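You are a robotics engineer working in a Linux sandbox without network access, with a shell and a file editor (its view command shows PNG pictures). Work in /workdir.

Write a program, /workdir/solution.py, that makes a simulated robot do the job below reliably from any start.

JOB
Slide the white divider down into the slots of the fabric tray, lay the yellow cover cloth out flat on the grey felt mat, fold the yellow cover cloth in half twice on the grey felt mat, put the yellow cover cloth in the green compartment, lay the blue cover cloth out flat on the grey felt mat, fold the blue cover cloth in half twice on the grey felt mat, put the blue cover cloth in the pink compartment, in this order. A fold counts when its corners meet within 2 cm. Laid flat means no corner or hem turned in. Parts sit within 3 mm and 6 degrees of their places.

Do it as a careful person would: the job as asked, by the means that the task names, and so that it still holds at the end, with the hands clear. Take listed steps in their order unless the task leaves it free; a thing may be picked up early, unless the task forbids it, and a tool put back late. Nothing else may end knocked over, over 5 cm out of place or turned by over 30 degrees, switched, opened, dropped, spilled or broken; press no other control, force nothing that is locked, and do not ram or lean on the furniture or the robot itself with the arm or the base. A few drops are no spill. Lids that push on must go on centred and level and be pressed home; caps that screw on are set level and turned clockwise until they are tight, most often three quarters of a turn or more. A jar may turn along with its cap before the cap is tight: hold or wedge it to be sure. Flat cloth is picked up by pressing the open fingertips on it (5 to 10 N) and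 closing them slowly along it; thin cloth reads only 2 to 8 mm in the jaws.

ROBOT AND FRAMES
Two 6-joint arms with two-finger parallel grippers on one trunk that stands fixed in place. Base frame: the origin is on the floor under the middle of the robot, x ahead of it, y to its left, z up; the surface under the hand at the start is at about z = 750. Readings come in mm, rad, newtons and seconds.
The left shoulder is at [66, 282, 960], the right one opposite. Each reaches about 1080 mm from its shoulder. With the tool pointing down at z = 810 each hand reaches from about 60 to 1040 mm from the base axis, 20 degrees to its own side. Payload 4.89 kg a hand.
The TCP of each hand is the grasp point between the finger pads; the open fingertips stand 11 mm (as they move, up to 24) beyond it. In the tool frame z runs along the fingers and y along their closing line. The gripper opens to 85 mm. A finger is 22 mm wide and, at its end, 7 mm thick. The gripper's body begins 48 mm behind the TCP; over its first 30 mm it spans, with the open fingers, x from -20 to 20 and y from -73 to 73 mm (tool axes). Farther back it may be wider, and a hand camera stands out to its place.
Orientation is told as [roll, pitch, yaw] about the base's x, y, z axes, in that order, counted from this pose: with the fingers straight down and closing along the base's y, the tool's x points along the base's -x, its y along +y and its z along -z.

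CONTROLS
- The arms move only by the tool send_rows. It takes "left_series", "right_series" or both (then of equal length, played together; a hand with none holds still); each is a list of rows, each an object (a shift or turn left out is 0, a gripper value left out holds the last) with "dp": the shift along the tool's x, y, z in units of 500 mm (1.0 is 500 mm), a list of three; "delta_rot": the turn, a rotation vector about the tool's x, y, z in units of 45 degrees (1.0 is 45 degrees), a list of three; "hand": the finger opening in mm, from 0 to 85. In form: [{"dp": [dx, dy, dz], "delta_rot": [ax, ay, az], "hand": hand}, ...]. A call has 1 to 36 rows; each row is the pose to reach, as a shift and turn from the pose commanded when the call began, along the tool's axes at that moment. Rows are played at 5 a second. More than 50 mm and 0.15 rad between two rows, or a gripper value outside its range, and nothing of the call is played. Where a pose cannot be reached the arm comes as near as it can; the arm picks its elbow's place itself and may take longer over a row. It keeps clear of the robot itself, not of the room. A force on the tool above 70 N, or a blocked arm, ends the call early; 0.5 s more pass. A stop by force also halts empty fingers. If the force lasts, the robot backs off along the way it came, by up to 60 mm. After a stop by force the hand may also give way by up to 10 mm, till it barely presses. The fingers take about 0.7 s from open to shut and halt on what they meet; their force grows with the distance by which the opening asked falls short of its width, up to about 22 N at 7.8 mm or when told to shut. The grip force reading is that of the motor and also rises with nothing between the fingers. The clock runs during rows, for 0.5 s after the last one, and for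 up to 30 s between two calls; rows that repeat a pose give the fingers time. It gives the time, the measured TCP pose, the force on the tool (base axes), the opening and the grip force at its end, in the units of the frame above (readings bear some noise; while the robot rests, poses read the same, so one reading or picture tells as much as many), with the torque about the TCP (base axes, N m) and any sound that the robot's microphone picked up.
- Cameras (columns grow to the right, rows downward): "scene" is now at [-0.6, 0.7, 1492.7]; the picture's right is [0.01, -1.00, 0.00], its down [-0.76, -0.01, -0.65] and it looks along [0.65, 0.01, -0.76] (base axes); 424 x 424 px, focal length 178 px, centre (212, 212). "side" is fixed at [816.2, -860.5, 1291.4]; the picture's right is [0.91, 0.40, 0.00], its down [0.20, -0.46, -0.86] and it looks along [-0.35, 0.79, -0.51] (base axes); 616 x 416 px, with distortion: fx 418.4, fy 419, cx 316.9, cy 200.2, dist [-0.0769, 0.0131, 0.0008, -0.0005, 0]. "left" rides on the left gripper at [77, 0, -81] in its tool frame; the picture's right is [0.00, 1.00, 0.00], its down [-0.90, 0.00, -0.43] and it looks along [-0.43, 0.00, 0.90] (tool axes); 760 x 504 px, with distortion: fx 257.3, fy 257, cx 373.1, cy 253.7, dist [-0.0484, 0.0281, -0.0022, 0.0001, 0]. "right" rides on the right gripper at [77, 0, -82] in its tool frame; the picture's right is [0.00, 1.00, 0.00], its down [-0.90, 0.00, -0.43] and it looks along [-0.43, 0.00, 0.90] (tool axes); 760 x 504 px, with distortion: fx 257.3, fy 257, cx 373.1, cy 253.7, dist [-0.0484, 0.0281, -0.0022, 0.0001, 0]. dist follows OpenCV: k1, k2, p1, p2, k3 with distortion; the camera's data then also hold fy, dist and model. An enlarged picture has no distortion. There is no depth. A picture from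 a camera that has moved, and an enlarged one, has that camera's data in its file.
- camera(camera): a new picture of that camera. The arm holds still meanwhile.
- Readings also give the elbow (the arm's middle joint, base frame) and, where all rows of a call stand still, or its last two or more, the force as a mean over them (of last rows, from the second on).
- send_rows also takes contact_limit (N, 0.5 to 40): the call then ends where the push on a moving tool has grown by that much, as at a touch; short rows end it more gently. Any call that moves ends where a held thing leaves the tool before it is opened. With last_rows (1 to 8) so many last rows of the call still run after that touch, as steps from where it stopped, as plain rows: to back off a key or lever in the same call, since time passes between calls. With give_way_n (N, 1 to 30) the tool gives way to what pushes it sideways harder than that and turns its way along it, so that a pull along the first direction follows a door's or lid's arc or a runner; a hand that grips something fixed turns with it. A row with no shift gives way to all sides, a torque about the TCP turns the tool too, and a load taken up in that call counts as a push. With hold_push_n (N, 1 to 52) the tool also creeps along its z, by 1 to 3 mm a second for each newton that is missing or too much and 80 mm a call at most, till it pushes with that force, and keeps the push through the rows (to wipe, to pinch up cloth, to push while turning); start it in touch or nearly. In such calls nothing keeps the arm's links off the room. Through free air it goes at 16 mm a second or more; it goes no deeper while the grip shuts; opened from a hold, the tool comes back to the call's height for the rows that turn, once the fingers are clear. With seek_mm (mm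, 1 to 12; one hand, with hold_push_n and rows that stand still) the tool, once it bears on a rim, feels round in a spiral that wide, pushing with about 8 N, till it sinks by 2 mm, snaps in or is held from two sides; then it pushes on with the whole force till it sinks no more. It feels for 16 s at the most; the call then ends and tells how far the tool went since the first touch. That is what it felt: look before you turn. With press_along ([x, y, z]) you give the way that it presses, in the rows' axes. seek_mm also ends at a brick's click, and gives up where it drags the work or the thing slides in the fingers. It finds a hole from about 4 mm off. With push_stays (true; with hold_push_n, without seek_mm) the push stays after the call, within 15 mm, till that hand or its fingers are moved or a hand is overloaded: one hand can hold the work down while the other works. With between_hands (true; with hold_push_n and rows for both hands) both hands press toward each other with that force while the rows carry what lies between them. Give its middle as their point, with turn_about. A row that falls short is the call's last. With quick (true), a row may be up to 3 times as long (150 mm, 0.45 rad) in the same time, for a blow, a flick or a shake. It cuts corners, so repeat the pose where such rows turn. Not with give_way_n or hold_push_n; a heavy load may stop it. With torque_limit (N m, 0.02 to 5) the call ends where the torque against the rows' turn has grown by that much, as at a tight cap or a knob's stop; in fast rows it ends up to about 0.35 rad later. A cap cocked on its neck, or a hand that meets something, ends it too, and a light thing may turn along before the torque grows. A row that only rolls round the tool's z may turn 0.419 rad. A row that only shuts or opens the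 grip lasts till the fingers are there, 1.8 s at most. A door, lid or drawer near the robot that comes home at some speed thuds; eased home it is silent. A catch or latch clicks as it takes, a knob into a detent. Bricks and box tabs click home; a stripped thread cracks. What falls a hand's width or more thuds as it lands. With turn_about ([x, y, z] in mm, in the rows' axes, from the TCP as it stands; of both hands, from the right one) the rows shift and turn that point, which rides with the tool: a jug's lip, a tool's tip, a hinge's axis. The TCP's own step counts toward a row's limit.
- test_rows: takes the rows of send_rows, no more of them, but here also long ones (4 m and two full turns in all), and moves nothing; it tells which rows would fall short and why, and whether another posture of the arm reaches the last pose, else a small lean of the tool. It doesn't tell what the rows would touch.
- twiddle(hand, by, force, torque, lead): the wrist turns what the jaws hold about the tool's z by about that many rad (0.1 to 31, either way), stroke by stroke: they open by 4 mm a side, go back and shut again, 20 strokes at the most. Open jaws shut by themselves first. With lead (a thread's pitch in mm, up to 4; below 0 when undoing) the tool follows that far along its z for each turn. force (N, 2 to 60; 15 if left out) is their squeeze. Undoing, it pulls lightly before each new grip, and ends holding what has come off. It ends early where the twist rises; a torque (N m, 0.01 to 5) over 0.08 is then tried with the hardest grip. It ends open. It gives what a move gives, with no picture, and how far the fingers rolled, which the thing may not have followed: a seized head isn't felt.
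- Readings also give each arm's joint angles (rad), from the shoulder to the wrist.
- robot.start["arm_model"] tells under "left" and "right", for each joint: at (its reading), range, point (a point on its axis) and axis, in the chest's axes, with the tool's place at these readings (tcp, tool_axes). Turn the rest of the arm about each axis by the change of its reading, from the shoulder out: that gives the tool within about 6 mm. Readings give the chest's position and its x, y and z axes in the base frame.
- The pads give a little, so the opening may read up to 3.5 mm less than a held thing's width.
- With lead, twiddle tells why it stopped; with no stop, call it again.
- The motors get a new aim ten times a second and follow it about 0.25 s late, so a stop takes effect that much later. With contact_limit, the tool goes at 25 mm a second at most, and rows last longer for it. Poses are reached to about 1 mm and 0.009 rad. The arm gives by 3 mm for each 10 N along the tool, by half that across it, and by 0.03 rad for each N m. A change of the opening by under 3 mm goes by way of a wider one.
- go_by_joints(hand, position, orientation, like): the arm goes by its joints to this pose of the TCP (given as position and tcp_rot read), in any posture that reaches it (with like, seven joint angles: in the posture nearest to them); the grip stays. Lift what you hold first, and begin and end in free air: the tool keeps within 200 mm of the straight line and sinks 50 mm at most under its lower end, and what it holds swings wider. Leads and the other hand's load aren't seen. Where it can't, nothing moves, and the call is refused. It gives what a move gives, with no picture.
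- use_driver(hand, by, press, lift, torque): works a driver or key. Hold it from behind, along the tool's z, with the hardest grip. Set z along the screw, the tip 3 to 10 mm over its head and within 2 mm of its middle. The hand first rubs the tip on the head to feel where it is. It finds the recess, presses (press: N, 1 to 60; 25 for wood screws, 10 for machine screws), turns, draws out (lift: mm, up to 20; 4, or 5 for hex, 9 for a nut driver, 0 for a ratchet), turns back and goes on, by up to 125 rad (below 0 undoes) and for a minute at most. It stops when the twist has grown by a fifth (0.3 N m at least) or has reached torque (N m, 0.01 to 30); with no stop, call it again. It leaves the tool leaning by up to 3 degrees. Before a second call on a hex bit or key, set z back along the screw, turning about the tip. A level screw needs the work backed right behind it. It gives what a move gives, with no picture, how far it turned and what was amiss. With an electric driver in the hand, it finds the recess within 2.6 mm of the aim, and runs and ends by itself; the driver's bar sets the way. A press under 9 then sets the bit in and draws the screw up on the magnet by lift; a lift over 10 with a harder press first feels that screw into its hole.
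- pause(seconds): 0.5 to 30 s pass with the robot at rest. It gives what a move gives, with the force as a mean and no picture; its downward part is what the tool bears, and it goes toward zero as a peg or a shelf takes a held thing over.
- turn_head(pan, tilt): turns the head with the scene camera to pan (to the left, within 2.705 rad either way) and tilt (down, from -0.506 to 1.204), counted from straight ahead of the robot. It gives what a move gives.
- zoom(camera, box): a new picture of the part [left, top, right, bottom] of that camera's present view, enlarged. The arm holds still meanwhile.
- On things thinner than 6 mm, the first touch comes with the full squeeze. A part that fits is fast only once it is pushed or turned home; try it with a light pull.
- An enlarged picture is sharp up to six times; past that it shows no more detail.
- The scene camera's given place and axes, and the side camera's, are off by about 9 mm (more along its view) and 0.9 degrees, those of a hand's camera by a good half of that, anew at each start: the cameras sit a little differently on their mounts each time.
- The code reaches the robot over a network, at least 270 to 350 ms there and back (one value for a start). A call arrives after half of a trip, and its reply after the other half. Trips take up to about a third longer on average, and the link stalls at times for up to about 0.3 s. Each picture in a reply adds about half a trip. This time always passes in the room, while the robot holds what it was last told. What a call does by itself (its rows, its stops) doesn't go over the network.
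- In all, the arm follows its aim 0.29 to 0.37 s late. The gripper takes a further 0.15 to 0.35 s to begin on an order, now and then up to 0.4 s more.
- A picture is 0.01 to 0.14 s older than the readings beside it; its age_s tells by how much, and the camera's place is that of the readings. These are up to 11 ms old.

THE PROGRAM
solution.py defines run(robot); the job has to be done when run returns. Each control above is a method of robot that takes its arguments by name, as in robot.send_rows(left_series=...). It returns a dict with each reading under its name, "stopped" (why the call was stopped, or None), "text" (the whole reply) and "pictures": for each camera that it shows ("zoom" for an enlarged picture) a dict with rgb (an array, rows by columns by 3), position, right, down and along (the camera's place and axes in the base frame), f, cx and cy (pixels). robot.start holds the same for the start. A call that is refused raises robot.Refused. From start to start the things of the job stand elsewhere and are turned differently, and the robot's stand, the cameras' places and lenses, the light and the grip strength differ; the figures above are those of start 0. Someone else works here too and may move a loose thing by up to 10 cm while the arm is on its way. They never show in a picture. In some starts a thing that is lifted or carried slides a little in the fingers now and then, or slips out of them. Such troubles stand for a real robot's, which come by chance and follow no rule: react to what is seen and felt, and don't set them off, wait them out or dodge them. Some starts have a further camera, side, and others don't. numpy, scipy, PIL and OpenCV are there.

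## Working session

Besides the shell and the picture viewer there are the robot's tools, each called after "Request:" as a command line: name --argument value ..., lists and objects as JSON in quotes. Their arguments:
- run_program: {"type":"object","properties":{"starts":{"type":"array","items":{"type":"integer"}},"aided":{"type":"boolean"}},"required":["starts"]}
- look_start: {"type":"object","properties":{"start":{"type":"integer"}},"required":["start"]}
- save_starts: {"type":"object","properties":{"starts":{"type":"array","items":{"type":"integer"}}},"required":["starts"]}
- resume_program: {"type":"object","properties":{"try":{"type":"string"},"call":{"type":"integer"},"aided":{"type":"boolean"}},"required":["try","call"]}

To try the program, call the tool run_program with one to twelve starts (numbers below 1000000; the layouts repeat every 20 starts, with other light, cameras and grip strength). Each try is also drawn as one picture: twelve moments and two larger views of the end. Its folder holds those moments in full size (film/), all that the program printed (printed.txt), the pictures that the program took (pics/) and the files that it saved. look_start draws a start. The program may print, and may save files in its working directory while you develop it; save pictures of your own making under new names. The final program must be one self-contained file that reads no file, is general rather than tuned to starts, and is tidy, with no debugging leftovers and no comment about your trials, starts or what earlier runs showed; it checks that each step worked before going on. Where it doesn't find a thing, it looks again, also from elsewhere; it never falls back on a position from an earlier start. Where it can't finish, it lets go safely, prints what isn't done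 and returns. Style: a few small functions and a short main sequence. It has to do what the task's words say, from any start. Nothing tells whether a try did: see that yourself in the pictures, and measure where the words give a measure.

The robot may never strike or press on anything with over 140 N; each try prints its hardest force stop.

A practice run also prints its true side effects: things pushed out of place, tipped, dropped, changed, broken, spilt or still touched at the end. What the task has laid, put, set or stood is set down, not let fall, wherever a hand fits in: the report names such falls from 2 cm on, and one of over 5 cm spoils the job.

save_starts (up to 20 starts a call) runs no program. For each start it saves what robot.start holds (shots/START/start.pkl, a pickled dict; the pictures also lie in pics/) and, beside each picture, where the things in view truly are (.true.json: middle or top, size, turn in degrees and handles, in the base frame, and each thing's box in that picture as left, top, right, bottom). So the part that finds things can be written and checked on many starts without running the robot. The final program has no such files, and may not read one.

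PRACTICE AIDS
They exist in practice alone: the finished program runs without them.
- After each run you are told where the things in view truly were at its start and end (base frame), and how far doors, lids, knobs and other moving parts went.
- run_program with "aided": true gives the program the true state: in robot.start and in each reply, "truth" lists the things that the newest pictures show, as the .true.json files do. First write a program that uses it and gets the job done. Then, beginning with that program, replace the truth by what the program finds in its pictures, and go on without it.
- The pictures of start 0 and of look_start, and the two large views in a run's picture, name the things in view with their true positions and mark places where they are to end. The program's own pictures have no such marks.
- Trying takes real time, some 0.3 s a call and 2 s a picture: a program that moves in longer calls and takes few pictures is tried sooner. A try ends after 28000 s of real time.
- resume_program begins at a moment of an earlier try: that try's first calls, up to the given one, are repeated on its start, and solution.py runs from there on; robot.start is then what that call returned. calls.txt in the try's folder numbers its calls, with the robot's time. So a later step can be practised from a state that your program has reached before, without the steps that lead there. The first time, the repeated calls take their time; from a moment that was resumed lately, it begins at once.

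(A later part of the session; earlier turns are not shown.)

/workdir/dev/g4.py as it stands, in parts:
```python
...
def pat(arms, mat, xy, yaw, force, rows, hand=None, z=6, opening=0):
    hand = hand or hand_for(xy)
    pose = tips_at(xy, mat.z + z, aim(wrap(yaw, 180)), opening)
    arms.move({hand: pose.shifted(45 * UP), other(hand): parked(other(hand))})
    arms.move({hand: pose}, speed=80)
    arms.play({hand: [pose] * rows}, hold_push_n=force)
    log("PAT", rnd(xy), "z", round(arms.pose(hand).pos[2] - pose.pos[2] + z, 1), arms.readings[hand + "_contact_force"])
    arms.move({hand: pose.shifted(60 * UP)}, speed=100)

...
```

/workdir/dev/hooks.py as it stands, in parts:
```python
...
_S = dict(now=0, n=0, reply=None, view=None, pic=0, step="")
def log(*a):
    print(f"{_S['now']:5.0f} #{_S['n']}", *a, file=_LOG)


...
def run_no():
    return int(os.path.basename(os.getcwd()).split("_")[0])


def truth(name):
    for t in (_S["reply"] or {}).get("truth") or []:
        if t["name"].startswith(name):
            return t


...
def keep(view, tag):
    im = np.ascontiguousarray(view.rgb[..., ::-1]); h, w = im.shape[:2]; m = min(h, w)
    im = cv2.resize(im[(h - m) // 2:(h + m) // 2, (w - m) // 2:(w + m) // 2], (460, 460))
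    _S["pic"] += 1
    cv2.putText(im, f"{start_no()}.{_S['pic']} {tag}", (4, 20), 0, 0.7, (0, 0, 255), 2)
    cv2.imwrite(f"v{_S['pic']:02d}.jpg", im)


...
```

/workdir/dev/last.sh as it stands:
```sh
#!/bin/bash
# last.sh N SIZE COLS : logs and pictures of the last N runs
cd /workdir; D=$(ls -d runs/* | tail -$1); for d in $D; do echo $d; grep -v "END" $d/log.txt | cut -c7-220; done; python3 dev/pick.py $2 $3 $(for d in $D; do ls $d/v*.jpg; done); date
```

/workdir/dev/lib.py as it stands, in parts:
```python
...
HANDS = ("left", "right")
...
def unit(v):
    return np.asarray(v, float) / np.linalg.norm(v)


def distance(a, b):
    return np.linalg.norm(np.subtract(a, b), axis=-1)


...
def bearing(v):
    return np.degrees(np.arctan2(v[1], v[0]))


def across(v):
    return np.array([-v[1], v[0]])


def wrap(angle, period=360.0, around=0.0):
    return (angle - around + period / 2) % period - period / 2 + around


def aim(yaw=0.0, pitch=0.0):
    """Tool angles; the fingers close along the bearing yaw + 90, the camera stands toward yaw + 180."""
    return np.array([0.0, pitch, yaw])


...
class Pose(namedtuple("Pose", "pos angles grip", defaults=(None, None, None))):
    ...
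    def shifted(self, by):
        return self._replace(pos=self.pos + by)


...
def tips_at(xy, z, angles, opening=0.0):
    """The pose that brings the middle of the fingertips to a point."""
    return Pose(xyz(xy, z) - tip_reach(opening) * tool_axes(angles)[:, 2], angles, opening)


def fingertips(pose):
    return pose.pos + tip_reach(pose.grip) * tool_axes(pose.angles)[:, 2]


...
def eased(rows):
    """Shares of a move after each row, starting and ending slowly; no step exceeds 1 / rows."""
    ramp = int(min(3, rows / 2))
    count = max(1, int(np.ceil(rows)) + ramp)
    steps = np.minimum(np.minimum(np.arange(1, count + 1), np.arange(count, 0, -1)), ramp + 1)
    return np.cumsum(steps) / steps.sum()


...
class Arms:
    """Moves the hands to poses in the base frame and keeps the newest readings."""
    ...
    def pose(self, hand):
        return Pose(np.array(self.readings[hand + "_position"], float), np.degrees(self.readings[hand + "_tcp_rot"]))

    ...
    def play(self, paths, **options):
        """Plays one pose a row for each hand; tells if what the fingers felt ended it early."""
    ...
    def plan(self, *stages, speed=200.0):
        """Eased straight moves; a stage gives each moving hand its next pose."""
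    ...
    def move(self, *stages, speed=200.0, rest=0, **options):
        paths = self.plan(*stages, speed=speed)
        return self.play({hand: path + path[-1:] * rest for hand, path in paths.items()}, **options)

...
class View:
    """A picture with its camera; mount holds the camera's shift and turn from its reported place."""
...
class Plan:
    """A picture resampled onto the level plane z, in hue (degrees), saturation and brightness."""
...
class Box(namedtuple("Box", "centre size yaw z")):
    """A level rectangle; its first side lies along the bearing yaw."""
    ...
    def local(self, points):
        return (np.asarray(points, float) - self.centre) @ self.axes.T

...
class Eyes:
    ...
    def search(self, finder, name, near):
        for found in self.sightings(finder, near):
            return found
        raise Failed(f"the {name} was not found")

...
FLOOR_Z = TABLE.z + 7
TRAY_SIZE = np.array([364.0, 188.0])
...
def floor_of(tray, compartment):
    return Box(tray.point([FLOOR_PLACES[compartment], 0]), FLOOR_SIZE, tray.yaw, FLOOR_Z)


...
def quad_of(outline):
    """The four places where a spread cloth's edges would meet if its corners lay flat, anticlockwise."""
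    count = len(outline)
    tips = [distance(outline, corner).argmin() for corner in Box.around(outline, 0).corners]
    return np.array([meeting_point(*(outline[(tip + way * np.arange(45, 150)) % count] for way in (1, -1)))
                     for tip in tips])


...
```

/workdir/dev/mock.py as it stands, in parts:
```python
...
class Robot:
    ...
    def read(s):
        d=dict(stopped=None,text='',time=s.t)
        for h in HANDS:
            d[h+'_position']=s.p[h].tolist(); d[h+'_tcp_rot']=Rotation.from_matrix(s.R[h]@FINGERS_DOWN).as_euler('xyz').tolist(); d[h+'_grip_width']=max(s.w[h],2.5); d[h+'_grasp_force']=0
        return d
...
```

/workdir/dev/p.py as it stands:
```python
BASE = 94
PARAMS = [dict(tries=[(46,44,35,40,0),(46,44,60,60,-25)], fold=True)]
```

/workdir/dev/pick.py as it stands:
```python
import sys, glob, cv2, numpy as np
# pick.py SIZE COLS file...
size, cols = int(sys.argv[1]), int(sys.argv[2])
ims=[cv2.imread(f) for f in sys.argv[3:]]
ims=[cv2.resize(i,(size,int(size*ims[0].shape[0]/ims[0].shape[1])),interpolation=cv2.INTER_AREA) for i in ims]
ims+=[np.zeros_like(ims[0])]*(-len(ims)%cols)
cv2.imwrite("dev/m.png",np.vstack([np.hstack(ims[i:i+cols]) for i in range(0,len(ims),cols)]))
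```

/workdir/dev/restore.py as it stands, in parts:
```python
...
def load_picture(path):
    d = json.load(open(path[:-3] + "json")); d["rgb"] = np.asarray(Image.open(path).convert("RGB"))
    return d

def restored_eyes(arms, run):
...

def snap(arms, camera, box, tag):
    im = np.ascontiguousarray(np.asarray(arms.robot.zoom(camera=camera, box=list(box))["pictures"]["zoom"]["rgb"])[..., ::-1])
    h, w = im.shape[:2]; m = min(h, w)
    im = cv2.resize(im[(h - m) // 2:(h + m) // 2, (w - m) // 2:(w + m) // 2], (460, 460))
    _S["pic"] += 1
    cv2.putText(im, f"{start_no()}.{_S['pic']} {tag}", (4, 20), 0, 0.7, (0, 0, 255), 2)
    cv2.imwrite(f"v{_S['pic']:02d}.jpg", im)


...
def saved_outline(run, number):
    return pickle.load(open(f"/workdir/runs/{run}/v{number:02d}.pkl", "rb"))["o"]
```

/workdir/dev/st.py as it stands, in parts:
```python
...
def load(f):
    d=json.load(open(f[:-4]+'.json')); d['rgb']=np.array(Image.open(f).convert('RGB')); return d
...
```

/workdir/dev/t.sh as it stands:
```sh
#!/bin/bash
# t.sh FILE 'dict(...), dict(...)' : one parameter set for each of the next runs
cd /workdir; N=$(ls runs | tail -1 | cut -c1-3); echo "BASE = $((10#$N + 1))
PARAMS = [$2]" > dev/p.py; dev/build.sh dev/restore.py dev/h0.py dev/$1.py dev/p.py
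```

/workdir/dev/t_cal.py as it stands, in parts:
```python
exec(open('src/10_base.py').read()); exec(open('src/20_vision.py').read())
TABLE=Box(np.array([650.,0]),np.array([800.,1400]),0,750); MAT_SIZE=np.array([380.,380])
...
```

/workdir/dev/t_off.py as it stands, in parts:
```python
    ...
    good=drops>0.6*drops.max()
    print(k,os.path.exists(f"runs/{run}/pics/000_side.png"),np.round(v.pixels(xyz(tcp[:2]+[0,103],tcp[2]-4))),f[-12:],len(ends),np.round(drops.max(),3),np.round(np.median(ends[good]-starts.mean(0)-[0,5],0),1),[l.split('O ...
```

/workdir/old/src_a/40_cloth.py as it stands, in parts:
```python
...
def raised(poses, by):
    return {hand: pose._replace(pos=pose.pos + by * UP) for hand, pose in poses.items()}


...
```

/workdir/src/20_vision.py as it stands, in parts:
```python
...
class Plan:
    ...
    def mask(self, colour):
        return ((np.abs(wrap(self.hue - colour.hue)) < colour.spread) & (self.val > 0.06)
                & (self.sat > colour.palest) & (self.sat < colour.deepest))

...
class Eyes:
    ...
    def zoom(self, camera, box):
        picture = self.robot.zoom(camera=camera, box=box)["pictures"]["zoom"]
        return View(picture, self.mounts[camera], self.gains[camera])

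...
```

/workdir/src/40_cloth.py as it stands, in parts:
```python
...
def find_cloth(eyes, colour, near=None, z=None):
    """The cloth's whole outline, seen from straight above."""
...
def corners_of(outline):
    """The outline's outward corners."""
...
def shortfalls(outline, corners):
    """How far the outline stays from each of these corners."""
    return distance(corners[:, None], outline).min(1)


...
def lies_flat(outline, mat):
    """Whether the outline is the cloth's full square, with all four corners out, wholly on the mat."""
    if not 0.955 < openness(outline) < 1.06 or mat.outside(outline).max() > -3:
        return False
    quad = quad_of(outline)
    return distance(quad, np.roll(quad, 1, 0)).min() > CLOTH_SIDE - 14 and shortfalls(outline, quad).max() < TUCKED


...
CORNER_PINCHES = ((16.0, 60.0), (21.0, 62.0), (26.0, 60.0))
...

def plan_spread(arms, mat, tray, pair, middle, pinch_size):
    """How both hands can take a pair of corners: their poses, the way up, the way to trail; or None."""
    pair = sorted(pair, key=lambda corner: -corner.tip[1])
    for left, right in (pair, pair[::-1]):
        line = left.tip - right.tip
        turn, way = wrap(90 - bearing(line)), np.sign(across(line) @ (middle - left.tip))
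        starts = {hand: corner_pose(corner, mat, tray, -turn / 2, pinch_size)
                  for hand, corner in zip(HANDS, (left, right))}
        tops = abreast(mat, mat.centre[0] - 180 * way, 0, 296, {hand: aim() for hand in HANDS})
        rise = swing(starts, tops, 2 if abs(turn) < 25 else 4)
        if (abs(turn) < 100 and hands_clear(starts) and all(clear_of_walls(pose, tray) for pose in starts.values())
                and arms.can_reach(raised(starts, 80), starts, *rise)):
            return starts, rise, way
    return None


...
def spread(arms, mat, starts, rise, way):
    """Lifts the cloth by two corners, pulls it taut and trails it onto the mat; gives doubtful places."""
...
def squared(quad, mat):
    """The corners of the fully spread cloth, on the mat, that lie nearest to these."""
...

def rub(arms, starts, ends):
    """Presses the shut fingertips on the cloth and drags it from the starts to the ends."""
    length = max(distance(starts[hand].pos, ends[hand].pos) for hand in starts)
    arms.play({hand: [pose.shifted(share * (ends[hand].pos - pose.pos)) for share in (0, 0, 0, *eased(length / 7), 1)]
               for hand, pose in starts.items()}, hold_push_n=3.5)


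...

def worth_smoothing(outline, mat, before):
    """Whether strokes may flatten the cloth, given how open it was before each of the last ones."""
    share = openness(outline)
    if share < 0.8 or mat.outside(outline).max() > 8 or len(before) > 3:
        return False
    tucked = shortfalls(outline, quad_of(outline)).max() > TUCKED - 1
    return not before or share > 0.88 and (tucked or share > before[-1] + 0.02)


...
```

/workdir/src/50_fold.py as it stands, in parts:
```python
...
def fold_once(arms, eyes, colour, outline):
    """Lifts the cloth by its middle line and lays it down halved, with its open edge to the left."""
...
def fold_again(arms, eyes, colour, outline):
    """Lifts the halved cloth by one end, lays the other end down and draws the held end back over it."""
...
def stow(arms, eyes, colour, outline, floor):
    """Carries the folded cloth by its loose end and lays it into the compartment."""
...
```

View /workdir/dev/m.png

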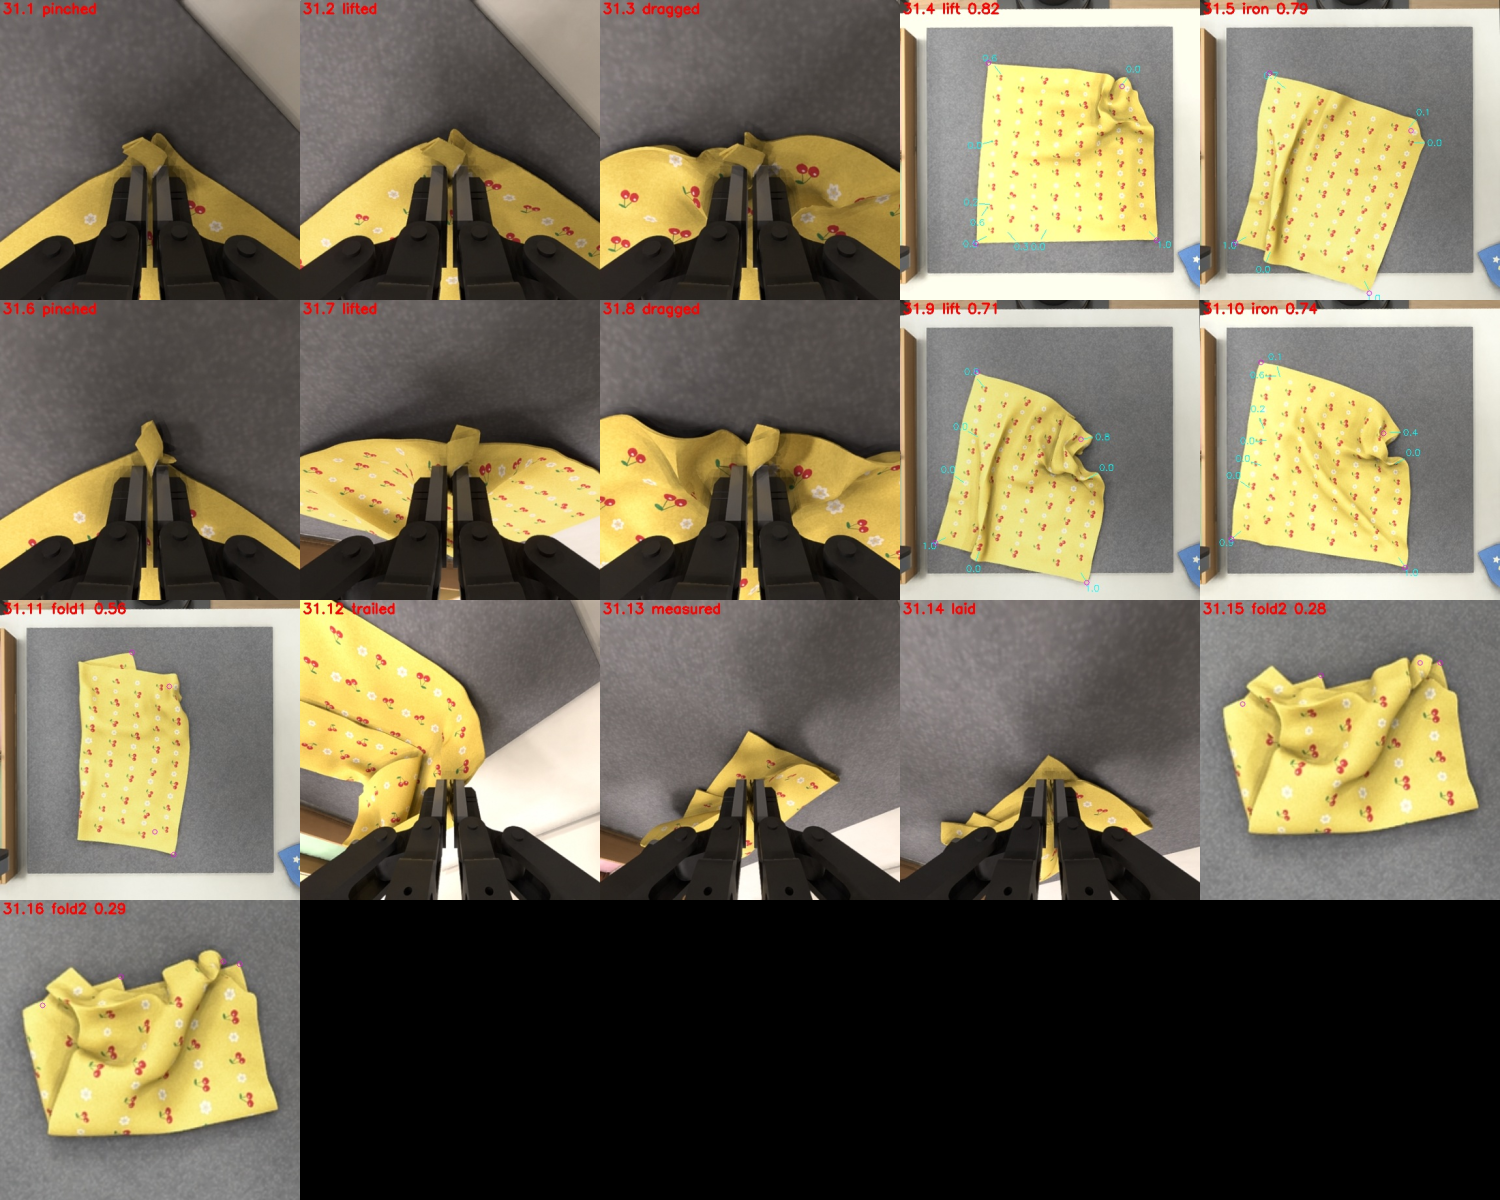

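```bash
cd /workdir && cat > dev/tips.py <<'EOF'
import sys, glob, pickle, re; sys.path.insert(0,'dev')
from lib import *
from PIL import Image
import json, os
exec(open('dev/restore.py').read().split('def snap')[0])
def zoom_for(run, v):
    n=[int(re.search(r'#(\d+)',l).group(1)) for l in open(f'runs/{run}/log.txt') if f'SEEN v{v} ' in l][0]
    tm=[float(l.split()[0]) for l in open(f'runs/{run}/log.txt') if f'SEEN v{v} ' in l][0]
    calls=[l.split() for l in open(f'runs/{run}/calls.txt')]
    c=[c for c in calls if c[-1]=='zoom' and abs(float(c[1])-tm)<1.1][0]
    fs=sorted(glob.glob(f'runs/{run}/pics/*_zoom.png'), key=lambda f:int(os.path.basename(f).split('_')[0]))
    return fs[[k[0] for k in calls if k[-1]=='zoom'].index(c[0])]
ims=[]
for a in sys.argv[1:]:
    st,v=a.split('.'); run=f'093_start{st}'; v=int(v)
    d=pickle.load(open(f'runs/{run}/v{v:02d}.pkl','rb')); eyes=restored_eyes(None,run)
    p=load_picture(zoom_for(run,v)); hand='left' if p['right'][0]<0 else 'right'
    view=View(p,eyes.mounts[hand],eyes.gains[hand]); q=quad_of(d['o']); tc=d['tc']
    err=distance(q[:,None],tc[:,:2]); i=err.min(1).argmax(); k=err[i].argmin()
    box=Box(q[i]+22*unit(q.mean(0)-q[i]),np.array([80.,80]),0.,756); plan=Plan(view,box,80/249)
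    im=np.ascontiguousarray(np.clip((plan.rgb-plan.rgb.min())*255/np.ptp(plan.rgb),0,255).astype(np.uint8)[:250,:250,::-1])
    px=lambda p: tuple(int(x) for x in ((box.local(p)+40)/plan.step)[::-1])
    cv2.circle(im,px(tc[k,:2]),3,(255,0,255),1); cv2.circle(im,px(q[i]),3,(255,255,0),1)
    cv2.putText(im,f'{a} e{err[i].min():.0f} z{tc[k,2]-754:.0f}',(3,16),0,0.55,(0,0,255),2); ims.append(im)
ims+=[np.zeros_like(ims[0])]*(-len(ims)%6)
cv2.imwrite('dev/m.png',np.vstack([np.hstack(ims[i:i+6]) for i in range(0,len(ims),6)]))
EOF
python3 dev/tips.py 31.4 31.5 31.6 31.9 31.14 31.20 26.23 26.24 26.25 26.27 26.29 26.30 27.18 27.19 27.20 27.22 27.24 27.26 24.6 24.7 24.8 24.9 24.10 24.11 35.4 35.5 35.6 35.8 35.9 35.10; for n in 24 25 26 27 29 32 35; do echo == $n; grep "SEEN.*err" runs/093_start$n/log.txt | sed 's/.*SEEN //; s/ \(yellow\|blue\) after//; s/A=.*sh\[/sh[/; s/ \[[0-9,]*\] | open [0-9.]* top [0-9]*//' | awk '{printf "%s %s %s %s; ", $1,substr($2,1,1),$4,$5}' | cut -c1-900; echo; done
```

```text
== 24
v5 s err[17,10,3,3] z[1,23,1,4]; v6 i err[32,12,2,1] z[1,3,1,5]; v7 i err[7,16,5,1] z[3,1,1,1]; v8 i err[24,3,2,3] z[1,2,1,2]; v9 s err[9,21,12,5] z[2,1,15,1]; v10 i err[1,9,35,4] z[2,1,1,1]; v11 i err[2,2,7,6] z[1,1,3,1]; v19 s err[1,56,50,6] z[1,1,16,1]; v20 i err[2,26,76,6] z[1,7,11,1]; v21 s err[7,17,31,12] z[10,10,1,1]; v22 i err[2,5,29,10] z[6,8,5,4]; v23 i err[1,2,32,22] z[6,8,3,1]; v24 s err[1,1,6,9] z[1,1,11,10]; v25 i err[1,1,3,7] z[1,2,5,11]; 

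== 25
v5 s err[3,8,8,21] z[10,1,1,1]; v6 i err[4,4,2,5] z[14,1,1,1]; v16 s err[26,4,2,4] z[1,4,1,13]; v17 i err[6,16,3,2] z[1,1,4,1]; v18 i err[3,0,11,2] z[1,1,1,4]; v32 s err[8,17,3,2] z[2,2,1,5]; v33 i err[12,21,3,5] z[2,1,1,4]; v34 i err[4,25,2,2] z[5,1,1,2]; v35 i err[1,3,16,30] z[1,2,1,1]; 

== 26
v5 s err[33,33,11,13] z[1,1,1,20]; v7 s err[33,14,18,9] z[4,1,1,18]; v8 i err[36,17,5,4] z[4,1,1,11]; v9 i err[2,5,7,41] z[1,1,11,1]; v10 i err[37,3,2,5] z[1,1,1,11]; v11 i err[1,1,2,35] z[1,1,10,1]; v12 s err[13,17,8,42] z[1,1,13,1]; v13 i err[4,12,4,34] z[2,1,10,1]; v14 i err[2,4,4,33] z[1,1,10,1]; v15 i err[3,2,2,36] z[1,1,9,1]; v16 i err[2,2,7,38] z[1,1,9,1]; v17 s err[8,38,17,13] z[13,1,5,1]; v18 i err[5,37,1,12] z[10,1,1,1]; v19 i err[3,37,2,16] z[10,1,1,1]; v20 i err[35,6,9,2] z[1,1,1,9]; v21 i err[2,36,3,4] z[8,1,1,1]; v22 s err[3,33,9,15] z[9,1,18,1]; v23 i err[5,37,1,21] z[8,1,7,1]; v24 i err[4,19,0,14] z[11,1,6,1]; v25 i err[4,6,2,16] z[11,1,5,1]; v26 i err[4,2,15,6] z[1,5,1,11]; v27 s err[9,4,2,17] z[18,1,4,1]; v28 i err[3,2,1,18] z[11,1,3,1]; v29 i err[3,2,17,4] z[1,4,1,10]; v30 i err[5,3,2,8] z[9,1,5,1]; 

== 27
v18 s err[44,10,10,15] z[1,1,1,26]; v19 i err[14,11,11,5] z[1,3,20,1]; v20 i err[5,10,8,3] z[6,2,15,1]; v21 i err[2,6,9,7] z[1,5,3,13]; v22 s err[3,1,8,15] z[12,1,3,1]; v23 i err[2,8,20,3] z[1,5,2,11]; v24 i err[1,2,4,22] z[9,1,6,3]; v25 i err[3,2,5,19] z[9,1,5,1]; v26 i err[4,1,5,20] z[9,1,6,1]; 

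== 29
v4 s err[5,5,12,13] z[1,15,7,1]; v5 i err[5,10,4,5] z[7,1,1,1]; v6 i err[1,6,3,4] z[5,1,2,1]; v15 s err[17,1,3,1] z[1,1,14,6]; 

== 32
v4 s err[24,11,8,6] z[1,2,13,1]; v5 i err[16,32,7,2] z[1,1,10,1]; v6 i err[27,30,2,6] z[1,2,9,1]; v7 s err[9,32,4,9] z[1,4,10,1]; v8 i err[20,30,3,2] z[1,1,9,1]; v9 s err[16,29,4,4] z[-3,1,9,-1]; v15 s err[28,1,6,35] z[1,1,7,20]; v16 i err[30,3,5,21] z[20,8,2,25]; v17 i err[26,2,2,5] z[15,11,1,12]; v18 i err[29,1,2,5] z[15,9,1,12]; v19 i err[30,1,3,5] z[13,7,1,12]; v20 s err[31,11,6,7] z[13,8,1,10]; v21 i err[23,3,6,6] z[10,10,1,11]; v22 i err[17,2,5,6] z[17,10,1,12]; v23 i err[24,4,5,6] z[9,12,1,12]; v24 i err[18,3,5,5] z[18,8,1,12]; v25 s err[6,35,6,21] z[8,1,13,19]; v26 i err[1,30,6,22] z[6,1,12,20]; v27 i err[2,12,2,16] z[6,1,11,19]; v28 i err[1,18,4,22] z[5,-1,11,18]; v29 s err[8,11,4,28] z[10,1,10,19]; v30 i err[3,18,4,14] z[5,1,11,17]; v31 i err[1,16,5,20] z[6,1,10,17]; v32 i err[2,14,4,17] z[7,4,10,18]; v33 i err[1,18,7,22] z[6,1,13,18]; v34 s err[19,17,10,6] z[17,7,9,11]; v35 i 

== 35
v4 s err[12,7,14,19] z[1,1,1,1]; v5 i err[2,3,16,6] z[1,1,1,1]; v6 i err[2,2,16,8] z[1,1,1,1]; v7 i err[1,2,14,3] z[1,1,1,1]; v8 i err[10,4,2,2] z[1,1,1,1]; v9 s err[4,9,3,8] z[3,1,1,7]; v10 i err[10,9,2,6] z[1,3,1,7]; v21 s err[25,66,62,27] z[21,1,2,1]; v22 i err[15,59,68,19] z[16,1,2,1]; v23 s err[15,61,63,22] z[16,1,1,1]; v27 s err[26,10,19,40] z[1,25,1,13]; v28 i err[27,37,10,4] z[1,1,18,1]; v29 i err[31,5,4,19] z[1,15,1,1]; v30 i err[7,25,2,4] z[1,1,14,1]; v31 i err[28,4,5,5] z[1,12,1,1]; v32 s err[11,28,29,15] z[1,1,18,1]; v33 i err[29,8,5,26] z[5,20,1,1]; v34 i err[23,28,11,5] z[1,4,15,1]; 
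```

View /workdir/dev/m.png

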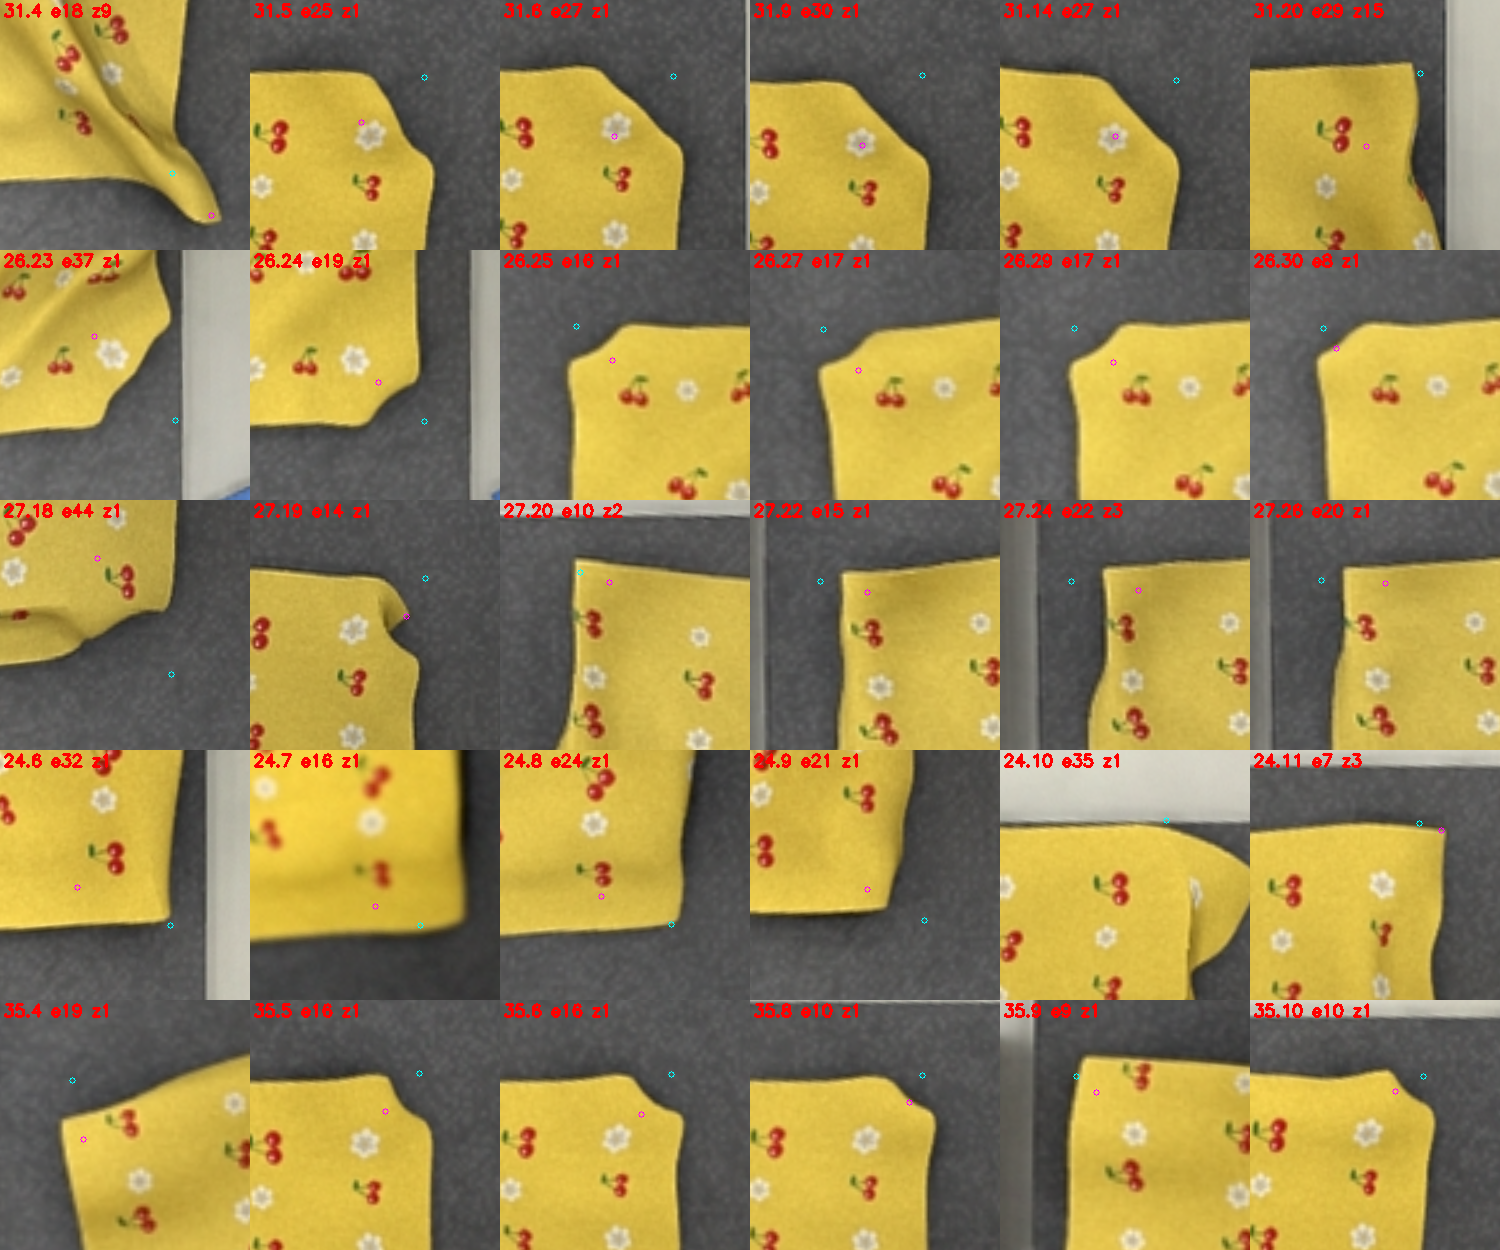

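```bash
cd /workdir && python3 - <<'EOF'
p='src/20_vision.py'; s=open(p).read()
s=s.replace('''        return ((np.abs(wrap(self.hue - colour.hue)) < colour.spread) & (self.val > 0.06)
                & (self.sat > colour.palest) & (self.sat < colour.deepest))''','''        palest = colour.palest * np.interp(self.val, [0.85, 0.95], [1, 0.6])
        return ((np.abs(wrap(self.hue - colour.hue)) < colour.spread) & (self.val > 0.06)
                & (self.sat > palest) & (self.sat < colour.deepest))''')
open(p,'w').write(s)
p='src/40_cloth.py'; s=open(p).read()
s=s.replace('''def rub(arms, starts, ends):''','''def rub(arms, starts, ends, force=3.5):''').replace("}, hold_push_n=3.5)","}, hold_push_n=force)")
open(p,'w').write(s)
EOF
cat > dev/u3.py <<'EOF'

def tip_state(arms, eyes, tag, base, inward):
    keep(eyes.zoom("left", [263, 170, 483, 370]), tag)
    tc = np.array(truth(_S["colour"])["own_corners"]); c = tc[distance(tc[:, :2], base).argmin()]
    tip = fingertips(arms.pose("left")._replace(grip=0))
    log("TIP", tag, "tip depth", round((c[:2] - base) @ inward), "z", round(c[2] - 754), "finger depth", round((tip[:2] - base) @ inward), "z", round(tip[2] - 754, 1))

@guarded
def run(robot):
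    P = PARAMS[run_no() - BASE]; log("PARAMS", P)
    arms = Arms(robot); eyes = restored_eyes(arms, "093_start31"); mat = eyes.mat; colour = _S["colour"] = "yellow"
    outline = saved_outline("093_start31", 5)
    for offset, travel, force in P["tries"]:
        _S["step"] = "rub"
        quad = quad_of(outline); short = shortfalls(outline, quad); i = short.argmax(); inward = unit(quad.mean(0) - quad[i])
        at = lambda depth, h: {"left": tips_at(quad[i] + depth * inward, mat.z + h, aim(bearing(inward)))}
        d = short[i] + offset
        arms.move(at(d, 50)); arms.move(at(d, 8), speed=80)
        rub(arms, at(d, 8), at(d + travel, 8), force); tip_state(arms, eyes, "rubbed", quad[i], inward)
        arms.move(at(d + travel, 14), at(travel + 9, 14), at(travel + 9, 5), speed=60)
        rub(arms, at(travel + 9, 5), at(7, 5)); tip_state(arms, eyes, "back", quad[i], inward)
        arms.move(raised({"left": arms.commanded["left"]}, 50))
        outline = find_cloth(eyes, colour, mat.centre)
        if shortfalls(outline, quad_of(outline)).max() < 5: break
EOF
dev/t.sh u3 'dict(tries=[(0,36,3.5),(0,30,3.5)]), dict(tries=[(-4,40,8),(-4,30,8)])'
```

```text
(no output)
```

Request:
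resume_program --try "093_start31" --call 100 --aided true

```text
start 31: the program ran to its end; ended at 290 s after 20 calls; force stops 0; side effects: none; picture: runs/095_start31/film.png
truly, at the start (base frame, mm): white divider middle [610.0, -517.0, 779.0], turned 8.0 degrees; yellow cover cloth middle [556.0, 307.0, 767.0], its own corners [[517.0, 301.0, 752.0], [540.0, 397.0, 751.0], [505.0, 247.0, 774.0], [600.0, 181.0, 751.0]], 27% lying open; grey felt mat top [625.0, -15.0, 754.0], turned -90.0 degrees; green compartment top [723.0, -315.0, 757.0], turned -90.0 degrees; blue cover cloth middle [750.0, 308.0, 766.0], its own corners [[645.0, 335.0, 751.0], [712.0, 268.0, 751.0], [785.0, 182.0, 751.0], [804.0, 389.0, 751.0]], 35% lying open; pink compartment top [544.0, -315.0, 757.0], turned -90.0 degrees; fabric tray middle [633.0, -315.0, 770.0], turned -90.0 degrees
truly, at the end (base frame, mm): white divider middle [634.0, -314.0, 780.0], turned -90.0 degrees; yellow cover cloth middle [619.0, 28.0, 755.0], its own corners [[764.0, 155.0, 755.0], [510.0, 147.0, 755.0], [478.0, -101.0, 755.0], [752.0, -116.0, 755.0]], 98% lying open; grey felt mat top [625.0, -15.0, 754.0], turned -90.0 degrees; green compartment top [723.0, -314.0, 757.0], turned -90.0 degrees; blue cover cloth middle [750.0, 308.0, 766.0], its own corners [[645.0, 335.0, 751.0], [712.0, 268.0, 751.0], [785.0, 182.0, 751.0], [804.0, 389.0, 751.0]], 35% lying open; pink compartment top [544.0, -315.0, 757.0], turned -90.0 degrees; fabric tray middle [634.0, -314.0, 770.0], turned -90.0 degrees
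```

Request:
resume_program --try "093_start31" --call 100 --aided true

```text
start 31: the program ran to its end; ended at 291 s after 20 calls; force stops 0; side effects: none; picture: runs/096_start31/film.png
truly, at the start (base frame, mm): white divider middle [610.0, -517.0, 779.0], turned 8.0 degrees; yellow cover cloth middle [556.0, 307.0, 767.0], its own corners [[517.0, 301.0, 752.0], [540.0, 397.0, 751.0], [505.0, 247.0, 774.0], [600.0, 181.0, 751.0]], 27% lying open; grey felt mat top [625.0, -15.0, 754.0], turned -90.0 degrees; green compartment top [723.0, -315.0, 757.0], turned -90.0 degrees; blue cover cloth middle [750.0, 308.0, 766.0], its own corners [[645.0, 335.0, 751.0], [712.0, 268.0, 751.0], [785.0, 182.0, 751.0], [804.0, 389.0, 751.0]], 35% lying open; pink compartment top [544.0, -315.0, 757.0], turned -90.0 degrees; fabric tray middle [633.0, -315.0, 770.0], turned -90.0 degrees
truly, at the end (base frame, mm): white divider middle [634.0, -314.0, 780.0], turned -90.0 degrees; yellow cover cloth middle [638.0, 9.0, 756.0], its own corners [[782.0, 139.0, 755.0], [518.0, 136.0, 755.0], [500.0, -122.0, 755.0], [769.0, -137.0, 755.0]], 98% lying open; grey felt mat top [625.0, -15.0, 754.0], turned -90.0 degrees; green compartment top [723.0, -314.0, 757.0], turned -90.0 degrees; blue cover cloth middle [750.0, 308.0, 766.0], its own corners [[645.0, 335.0, 751.0], [712.0, 268.0, 751.0], [785.0, 182.0, 751.0], [804.0, 389.0, 751.0]], 35% lying open; pink compartment top [544.0, -315.0, 757.0], turned -90.0 degrees; fabric tray middle [634.0, -314.0, 770.0], turned -90.0 degrees
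```

```bash
cd /workdir && dev/last.sh 2 250 6 | cut -c1-170
```

```text
runs/095_start31
#0 PARAMS {'tries': [(0, 36, 3.5), (0, 30, 3.5)]}
#4 TIP rubbed tip depth 56 z 0 finger depth 49 z 1.9
#7 TIP back tip depth 9 z 0 finger depth 8 z 1.8
#10 SEEN v3 yellow after rub A=0.97 sh[14,1,2,1] [277,277,271,272] | open 0.99 top 761 err[25,2,1,2] z[1,1,1,1]
#14 TIP rubbed tip depth 51 z 0 finger depth 42 z 1.9
#17 TIP back tip depth 18 z 0 finger depth 8 z 1.7
#20 SEEN v6 yellow after rub A=0.97 sh[19,1,2,1] [276,277,270,272] | open 0.98 top 763 err[37,3,2,3] z[1,1,1,1]
runs/096_start31
#0 PARAMS {'tries': [(-4, 40, 8), (-4, 30, 8)]}
#4 TIP rubbed tip depth 59 z 0 finger depth 49 z 1.6
#7 TIP back tip depth 15 z 0 finger depth 8 z 1.7
#10 SEEN v3 yellow after rub A=0.97 sh[1,11,1,2] [276,277,273,267] | open 0.98 top 760 err[2,21,1,1] z[1,1,1,1]
#14 TIP rubbed tip depth 50 z 0 finger depth 35 z 1.3
#17 TIP back tip depth 22 z 0 finger depth 8 z 1.4
#20 SEEN v6 yellow after rub A=0.96 sh[0,12,1,3] [276,277,273,267] | open 0.98 top 760 err[2,21,2,1] z[1,1,1,1]
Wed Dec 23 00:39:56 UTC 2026
```

View /workdir/dev/m.png

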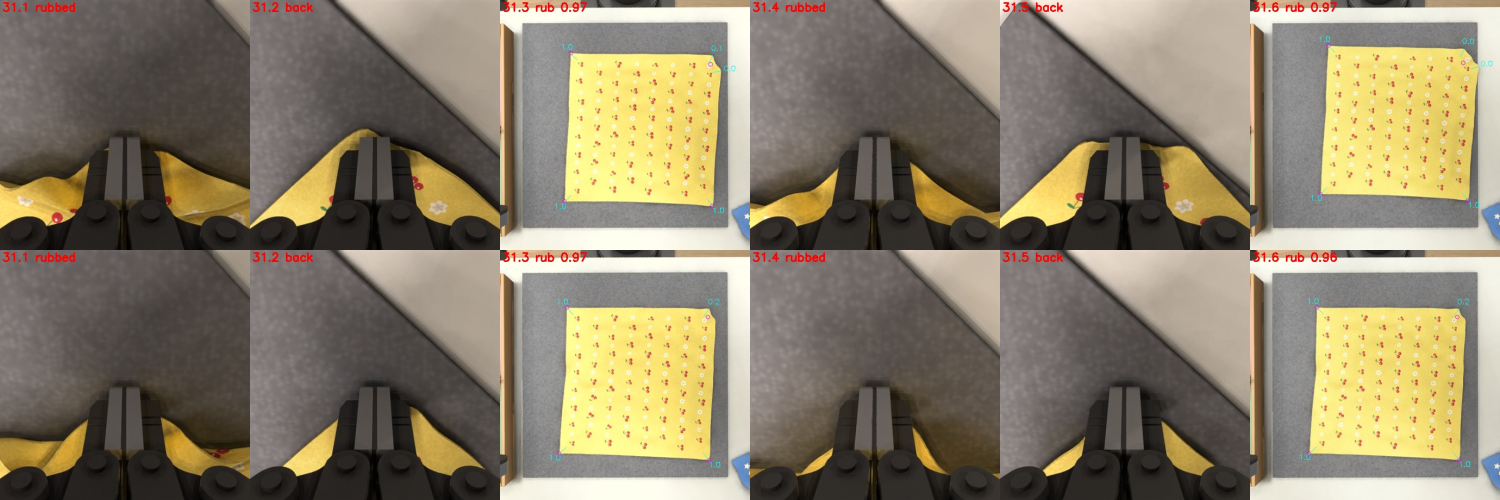

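```bash
cd /workdir && python3 - <<'EOF'
p='src/40_cloth.py'; s=open(p).read()
i=s.index('def rub('); j=s.index('def worth_smoothing(')
s=s[:i]+'''def rub(arms, starts, ends):
    """Presses the shut fingertips on the cloth and drags it from the starts to the ends."""
    length = max(distance(starts[hand].pos, ends[hand].pos) for hand in starts)
    arms.play({hand: [pose.shifted(share * (ends[hand].pos - pose.pos)) for share in (0, 0, 0, *eased(length / 6), 1)]
               for hand, pose in starts.items()}, hold_push_n=3.5)


def tip_of(outline, inward):
    """The middle of the outline's farthest part, against that direction."""
    depths = outline @ inward
    return outline[depths < depths.min() + 2.5].mean(0) - 1.2 * inward


def smooth(arms, mat, outline, diagonal):
    """Presses two opposite corners and draws them apart; a tip that is turned over is drawn on until it unrolls."""
    quad = quad_of(outline)
    goals, short = squared(quad, mat), np.minimum(shortfalls(outline, quad), 30)
    overs, landings, starts, ends = {}, {}, {}, {}
    for hand, i in zip(HANDS, sorted((diagonal, diagonal + 2), key=lambda i: -quad[i, 1])):
        inward = unit(quad.mean(0) - quad[i])
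        tip, angles = tip_of(outline, inward), aim(wrap(bearing(inward), 180))
        overs[hand], landings[hand], starts[hand] = (tips_at(tip + depth * inward, mat.z + height, angles)
                                                     for depth, height in ((0, 60), (0, 20), (9, 4)))
        ends[hand] = tips_at(goals[i] + (9 - UNROLL * max(short[i] - 3, 0)) * inward, mat.z + 4, angles)
    arms.move(overs, landings)
    arms.move(starts, speed=50)
    rub(arms, starts, ends)
    arms.move(raised(arms.commanded, 55))


UNROLL = 1.5


'''+s[j:]
s=s.replace('def plan_spread(arms, mat, tray, pair, middle, pinch_size):','def plan_spread(arms, mat, tray, pair, middle, pinch_size, over=False):')
s=s.replace("np.sign(across(line) @ (middle - left.tip))\n","np.sign(across(line) @ (middle - left.tip)) * (-1 if over else 1)\n")
open(p,'w').write(s)
EOF
cat > dev/u4.py <<'EOF'

@guarded
def run(robot):
    P = PARAMS[run_no() - BASE]; log("PARAMS", P)
    arms = Arms(robot); eyes = restored_eyes(arms, "093_start31"); mat = eyes.mat; colour = _S["colour"] = "yellow"
    tray = Box(np.array([633.4, -314.8]), TRAY_SIZE, 0.2, FLOOR_Z)
    outline = saved_outline("093_start31", 5)
    cs = sorted(corners_of(outline), key=lambda c: -c.tip[0])[:2]
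    spread(arms, mat, *plan_spread(arms, mat, tray, cs, outline.mean(0), CORNER_PINCHES[0], True))
    for k in range(7):
        outline = find_cloth(eyes, colour, mat.centre)
        quad = quad_of(outline); short = shortfalls(outline, quad)
        if lies_flat(outline, mat) and short.max() < 5: break
        defect = [392 - distance(quad[i], quad[i + 2]) + short[i] + short[i + 2] for i in (0, 1)]
        smooth(arms, mat, outline, int(np.argmax(defect)))
    else:
        return
    outline = fold_once(arms, eyes, colour, outline)
    outline = fold_again(arms, eyes, colour, outline)
    stow(arms, eyes, colour, outline, floor_of(tray, "green"))
EOF
dev/t.sh u4 'dict()'
```

```text
(no output)
```

Request:
resume_program --try "093_start31" --call 100 --aided true

```text
start 31: the program ran to its end; ended at 403 s after 55 calls; force stops 0; side effects: none; picture: runs/097_start31/film.png
truly, at the start (base frame, mm): white divider middle [610.0, -517.0, 779.0], turned 8.0 degrees; yellow cover cloth middle [556.0, 307.0, 767.0], its own corners [[517.0, 301.0, 752.0], [540.0, 397.0, 751.0], [505.0, 247.0, 774.0], [600.0, 181.0, 751.0]], 27% lying open; grey felt mat top [625.0, -15.0, 754.0], turned -90.0 degrees; green compartment top [723.0, -315.0, 757.0], turned -90.0 degrees; blue cover cloth middle [750.0, 308.0, 766.0], its own corners [[645.0, 335.0, 751.0], [712.0, 268.0, 751.0], [785.0, 182.0, 751.0], [804.0, 389.0, 751.0]], 35% lying open; pink compartment top [544.0, -315.0, 757.0], turned -90.0 degrees; fabric tray middle [633.0, -315.0, 770.0], turned -90.0 degrees
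truly, at the end (base frame, mm): white divider middle [634.0, -314.0, 780.0], turned -90.0 degrees; yellow cover cloth middle [585.0, -28.0, 757.0], its own corners [[523.0, 92.0, 771.0], [702.0, 94.0, 769.0], [720.0, -145.0, 755.0], [528.0, -166.0, 757.0]], 80% lying open; grey felt mat top [625.0, -15.0, 754.0], turned -90.0 degrees; green compartment top [723.0, -314.0, 757.0], turned -90.0 degrees; blue cover cloth middle [750.0, 308.0, 766.0], its own corners [[645.0, 335.0, 751.0], [712.0, 268.0, 751.0], [785.0, 182.0, 751.0], [804.0, 389.0, 751.0]], 35% lying open; pink compartment top [544.0, -315.0, 757.0], turned -90.0 degrees; fabric tray middle [634.0, -314.0, 770.0], turned -90.0 degrees; slotted stand middle [610.0, -517.0, 760.0], turned -82.0 degrees; light switch rocker middle [1036.0, 200.0, 1143.0], turned to 7.0 degrees (shut -7.0, open 7.0)
truly, parts that move: light switch rocker turns from -7 (shut) to 7 (open) degrees: 7 at the start, 7 to 7 on the way, 7 at the end
```

```bash
cd /workdir && dev/last.sh 1 300 5 | cut -c1-190
```

```text
runs/097_start31
#0 PARAMS {}
#8 PINCH spread l[770,127]y40o60 w2.6 g8 r[758,-124]y-47o60 w2.9 g7
#10 STRETCH 251 w 2.6 2.6
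#15 SEEN v1 yellow after spread A=0.87 sh[1,14,10,12] [248,275,245,272] | open 0.88 top 793 err[0,21,28,41] z[1,17,39,23]
#21 SEEN v2 yellow after iron A=0.82 sh[12,9,0,11] [233,275,241,265] | open 0.82 top 792 err[37,47,1,20] z[38,3,1,14]
#27 SEEN v3 yellow after iron A=0.79 | open 0.8 top 771
#33 SEEN v4 yellow after iron A=0.82 sh[0,11,7,5] [236,265,231,276] | open 0.82 top 774 err[2,19,46,42] z[1,15,20,3]
#39 SEEN v5 yellow after iron A=0.79 | open 0.8 top 771
#45 SEEN v6 yellow after iron A=0.81 sh[1,10,6,4] [235,261,228,277] | open 0.8 top 773 err[2,19,46,41] z[1,15,19,3]
#51 SEEN v7 yellow after iron A=0.79 | open 0.8 top 771
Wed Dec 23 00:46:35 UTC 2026
```

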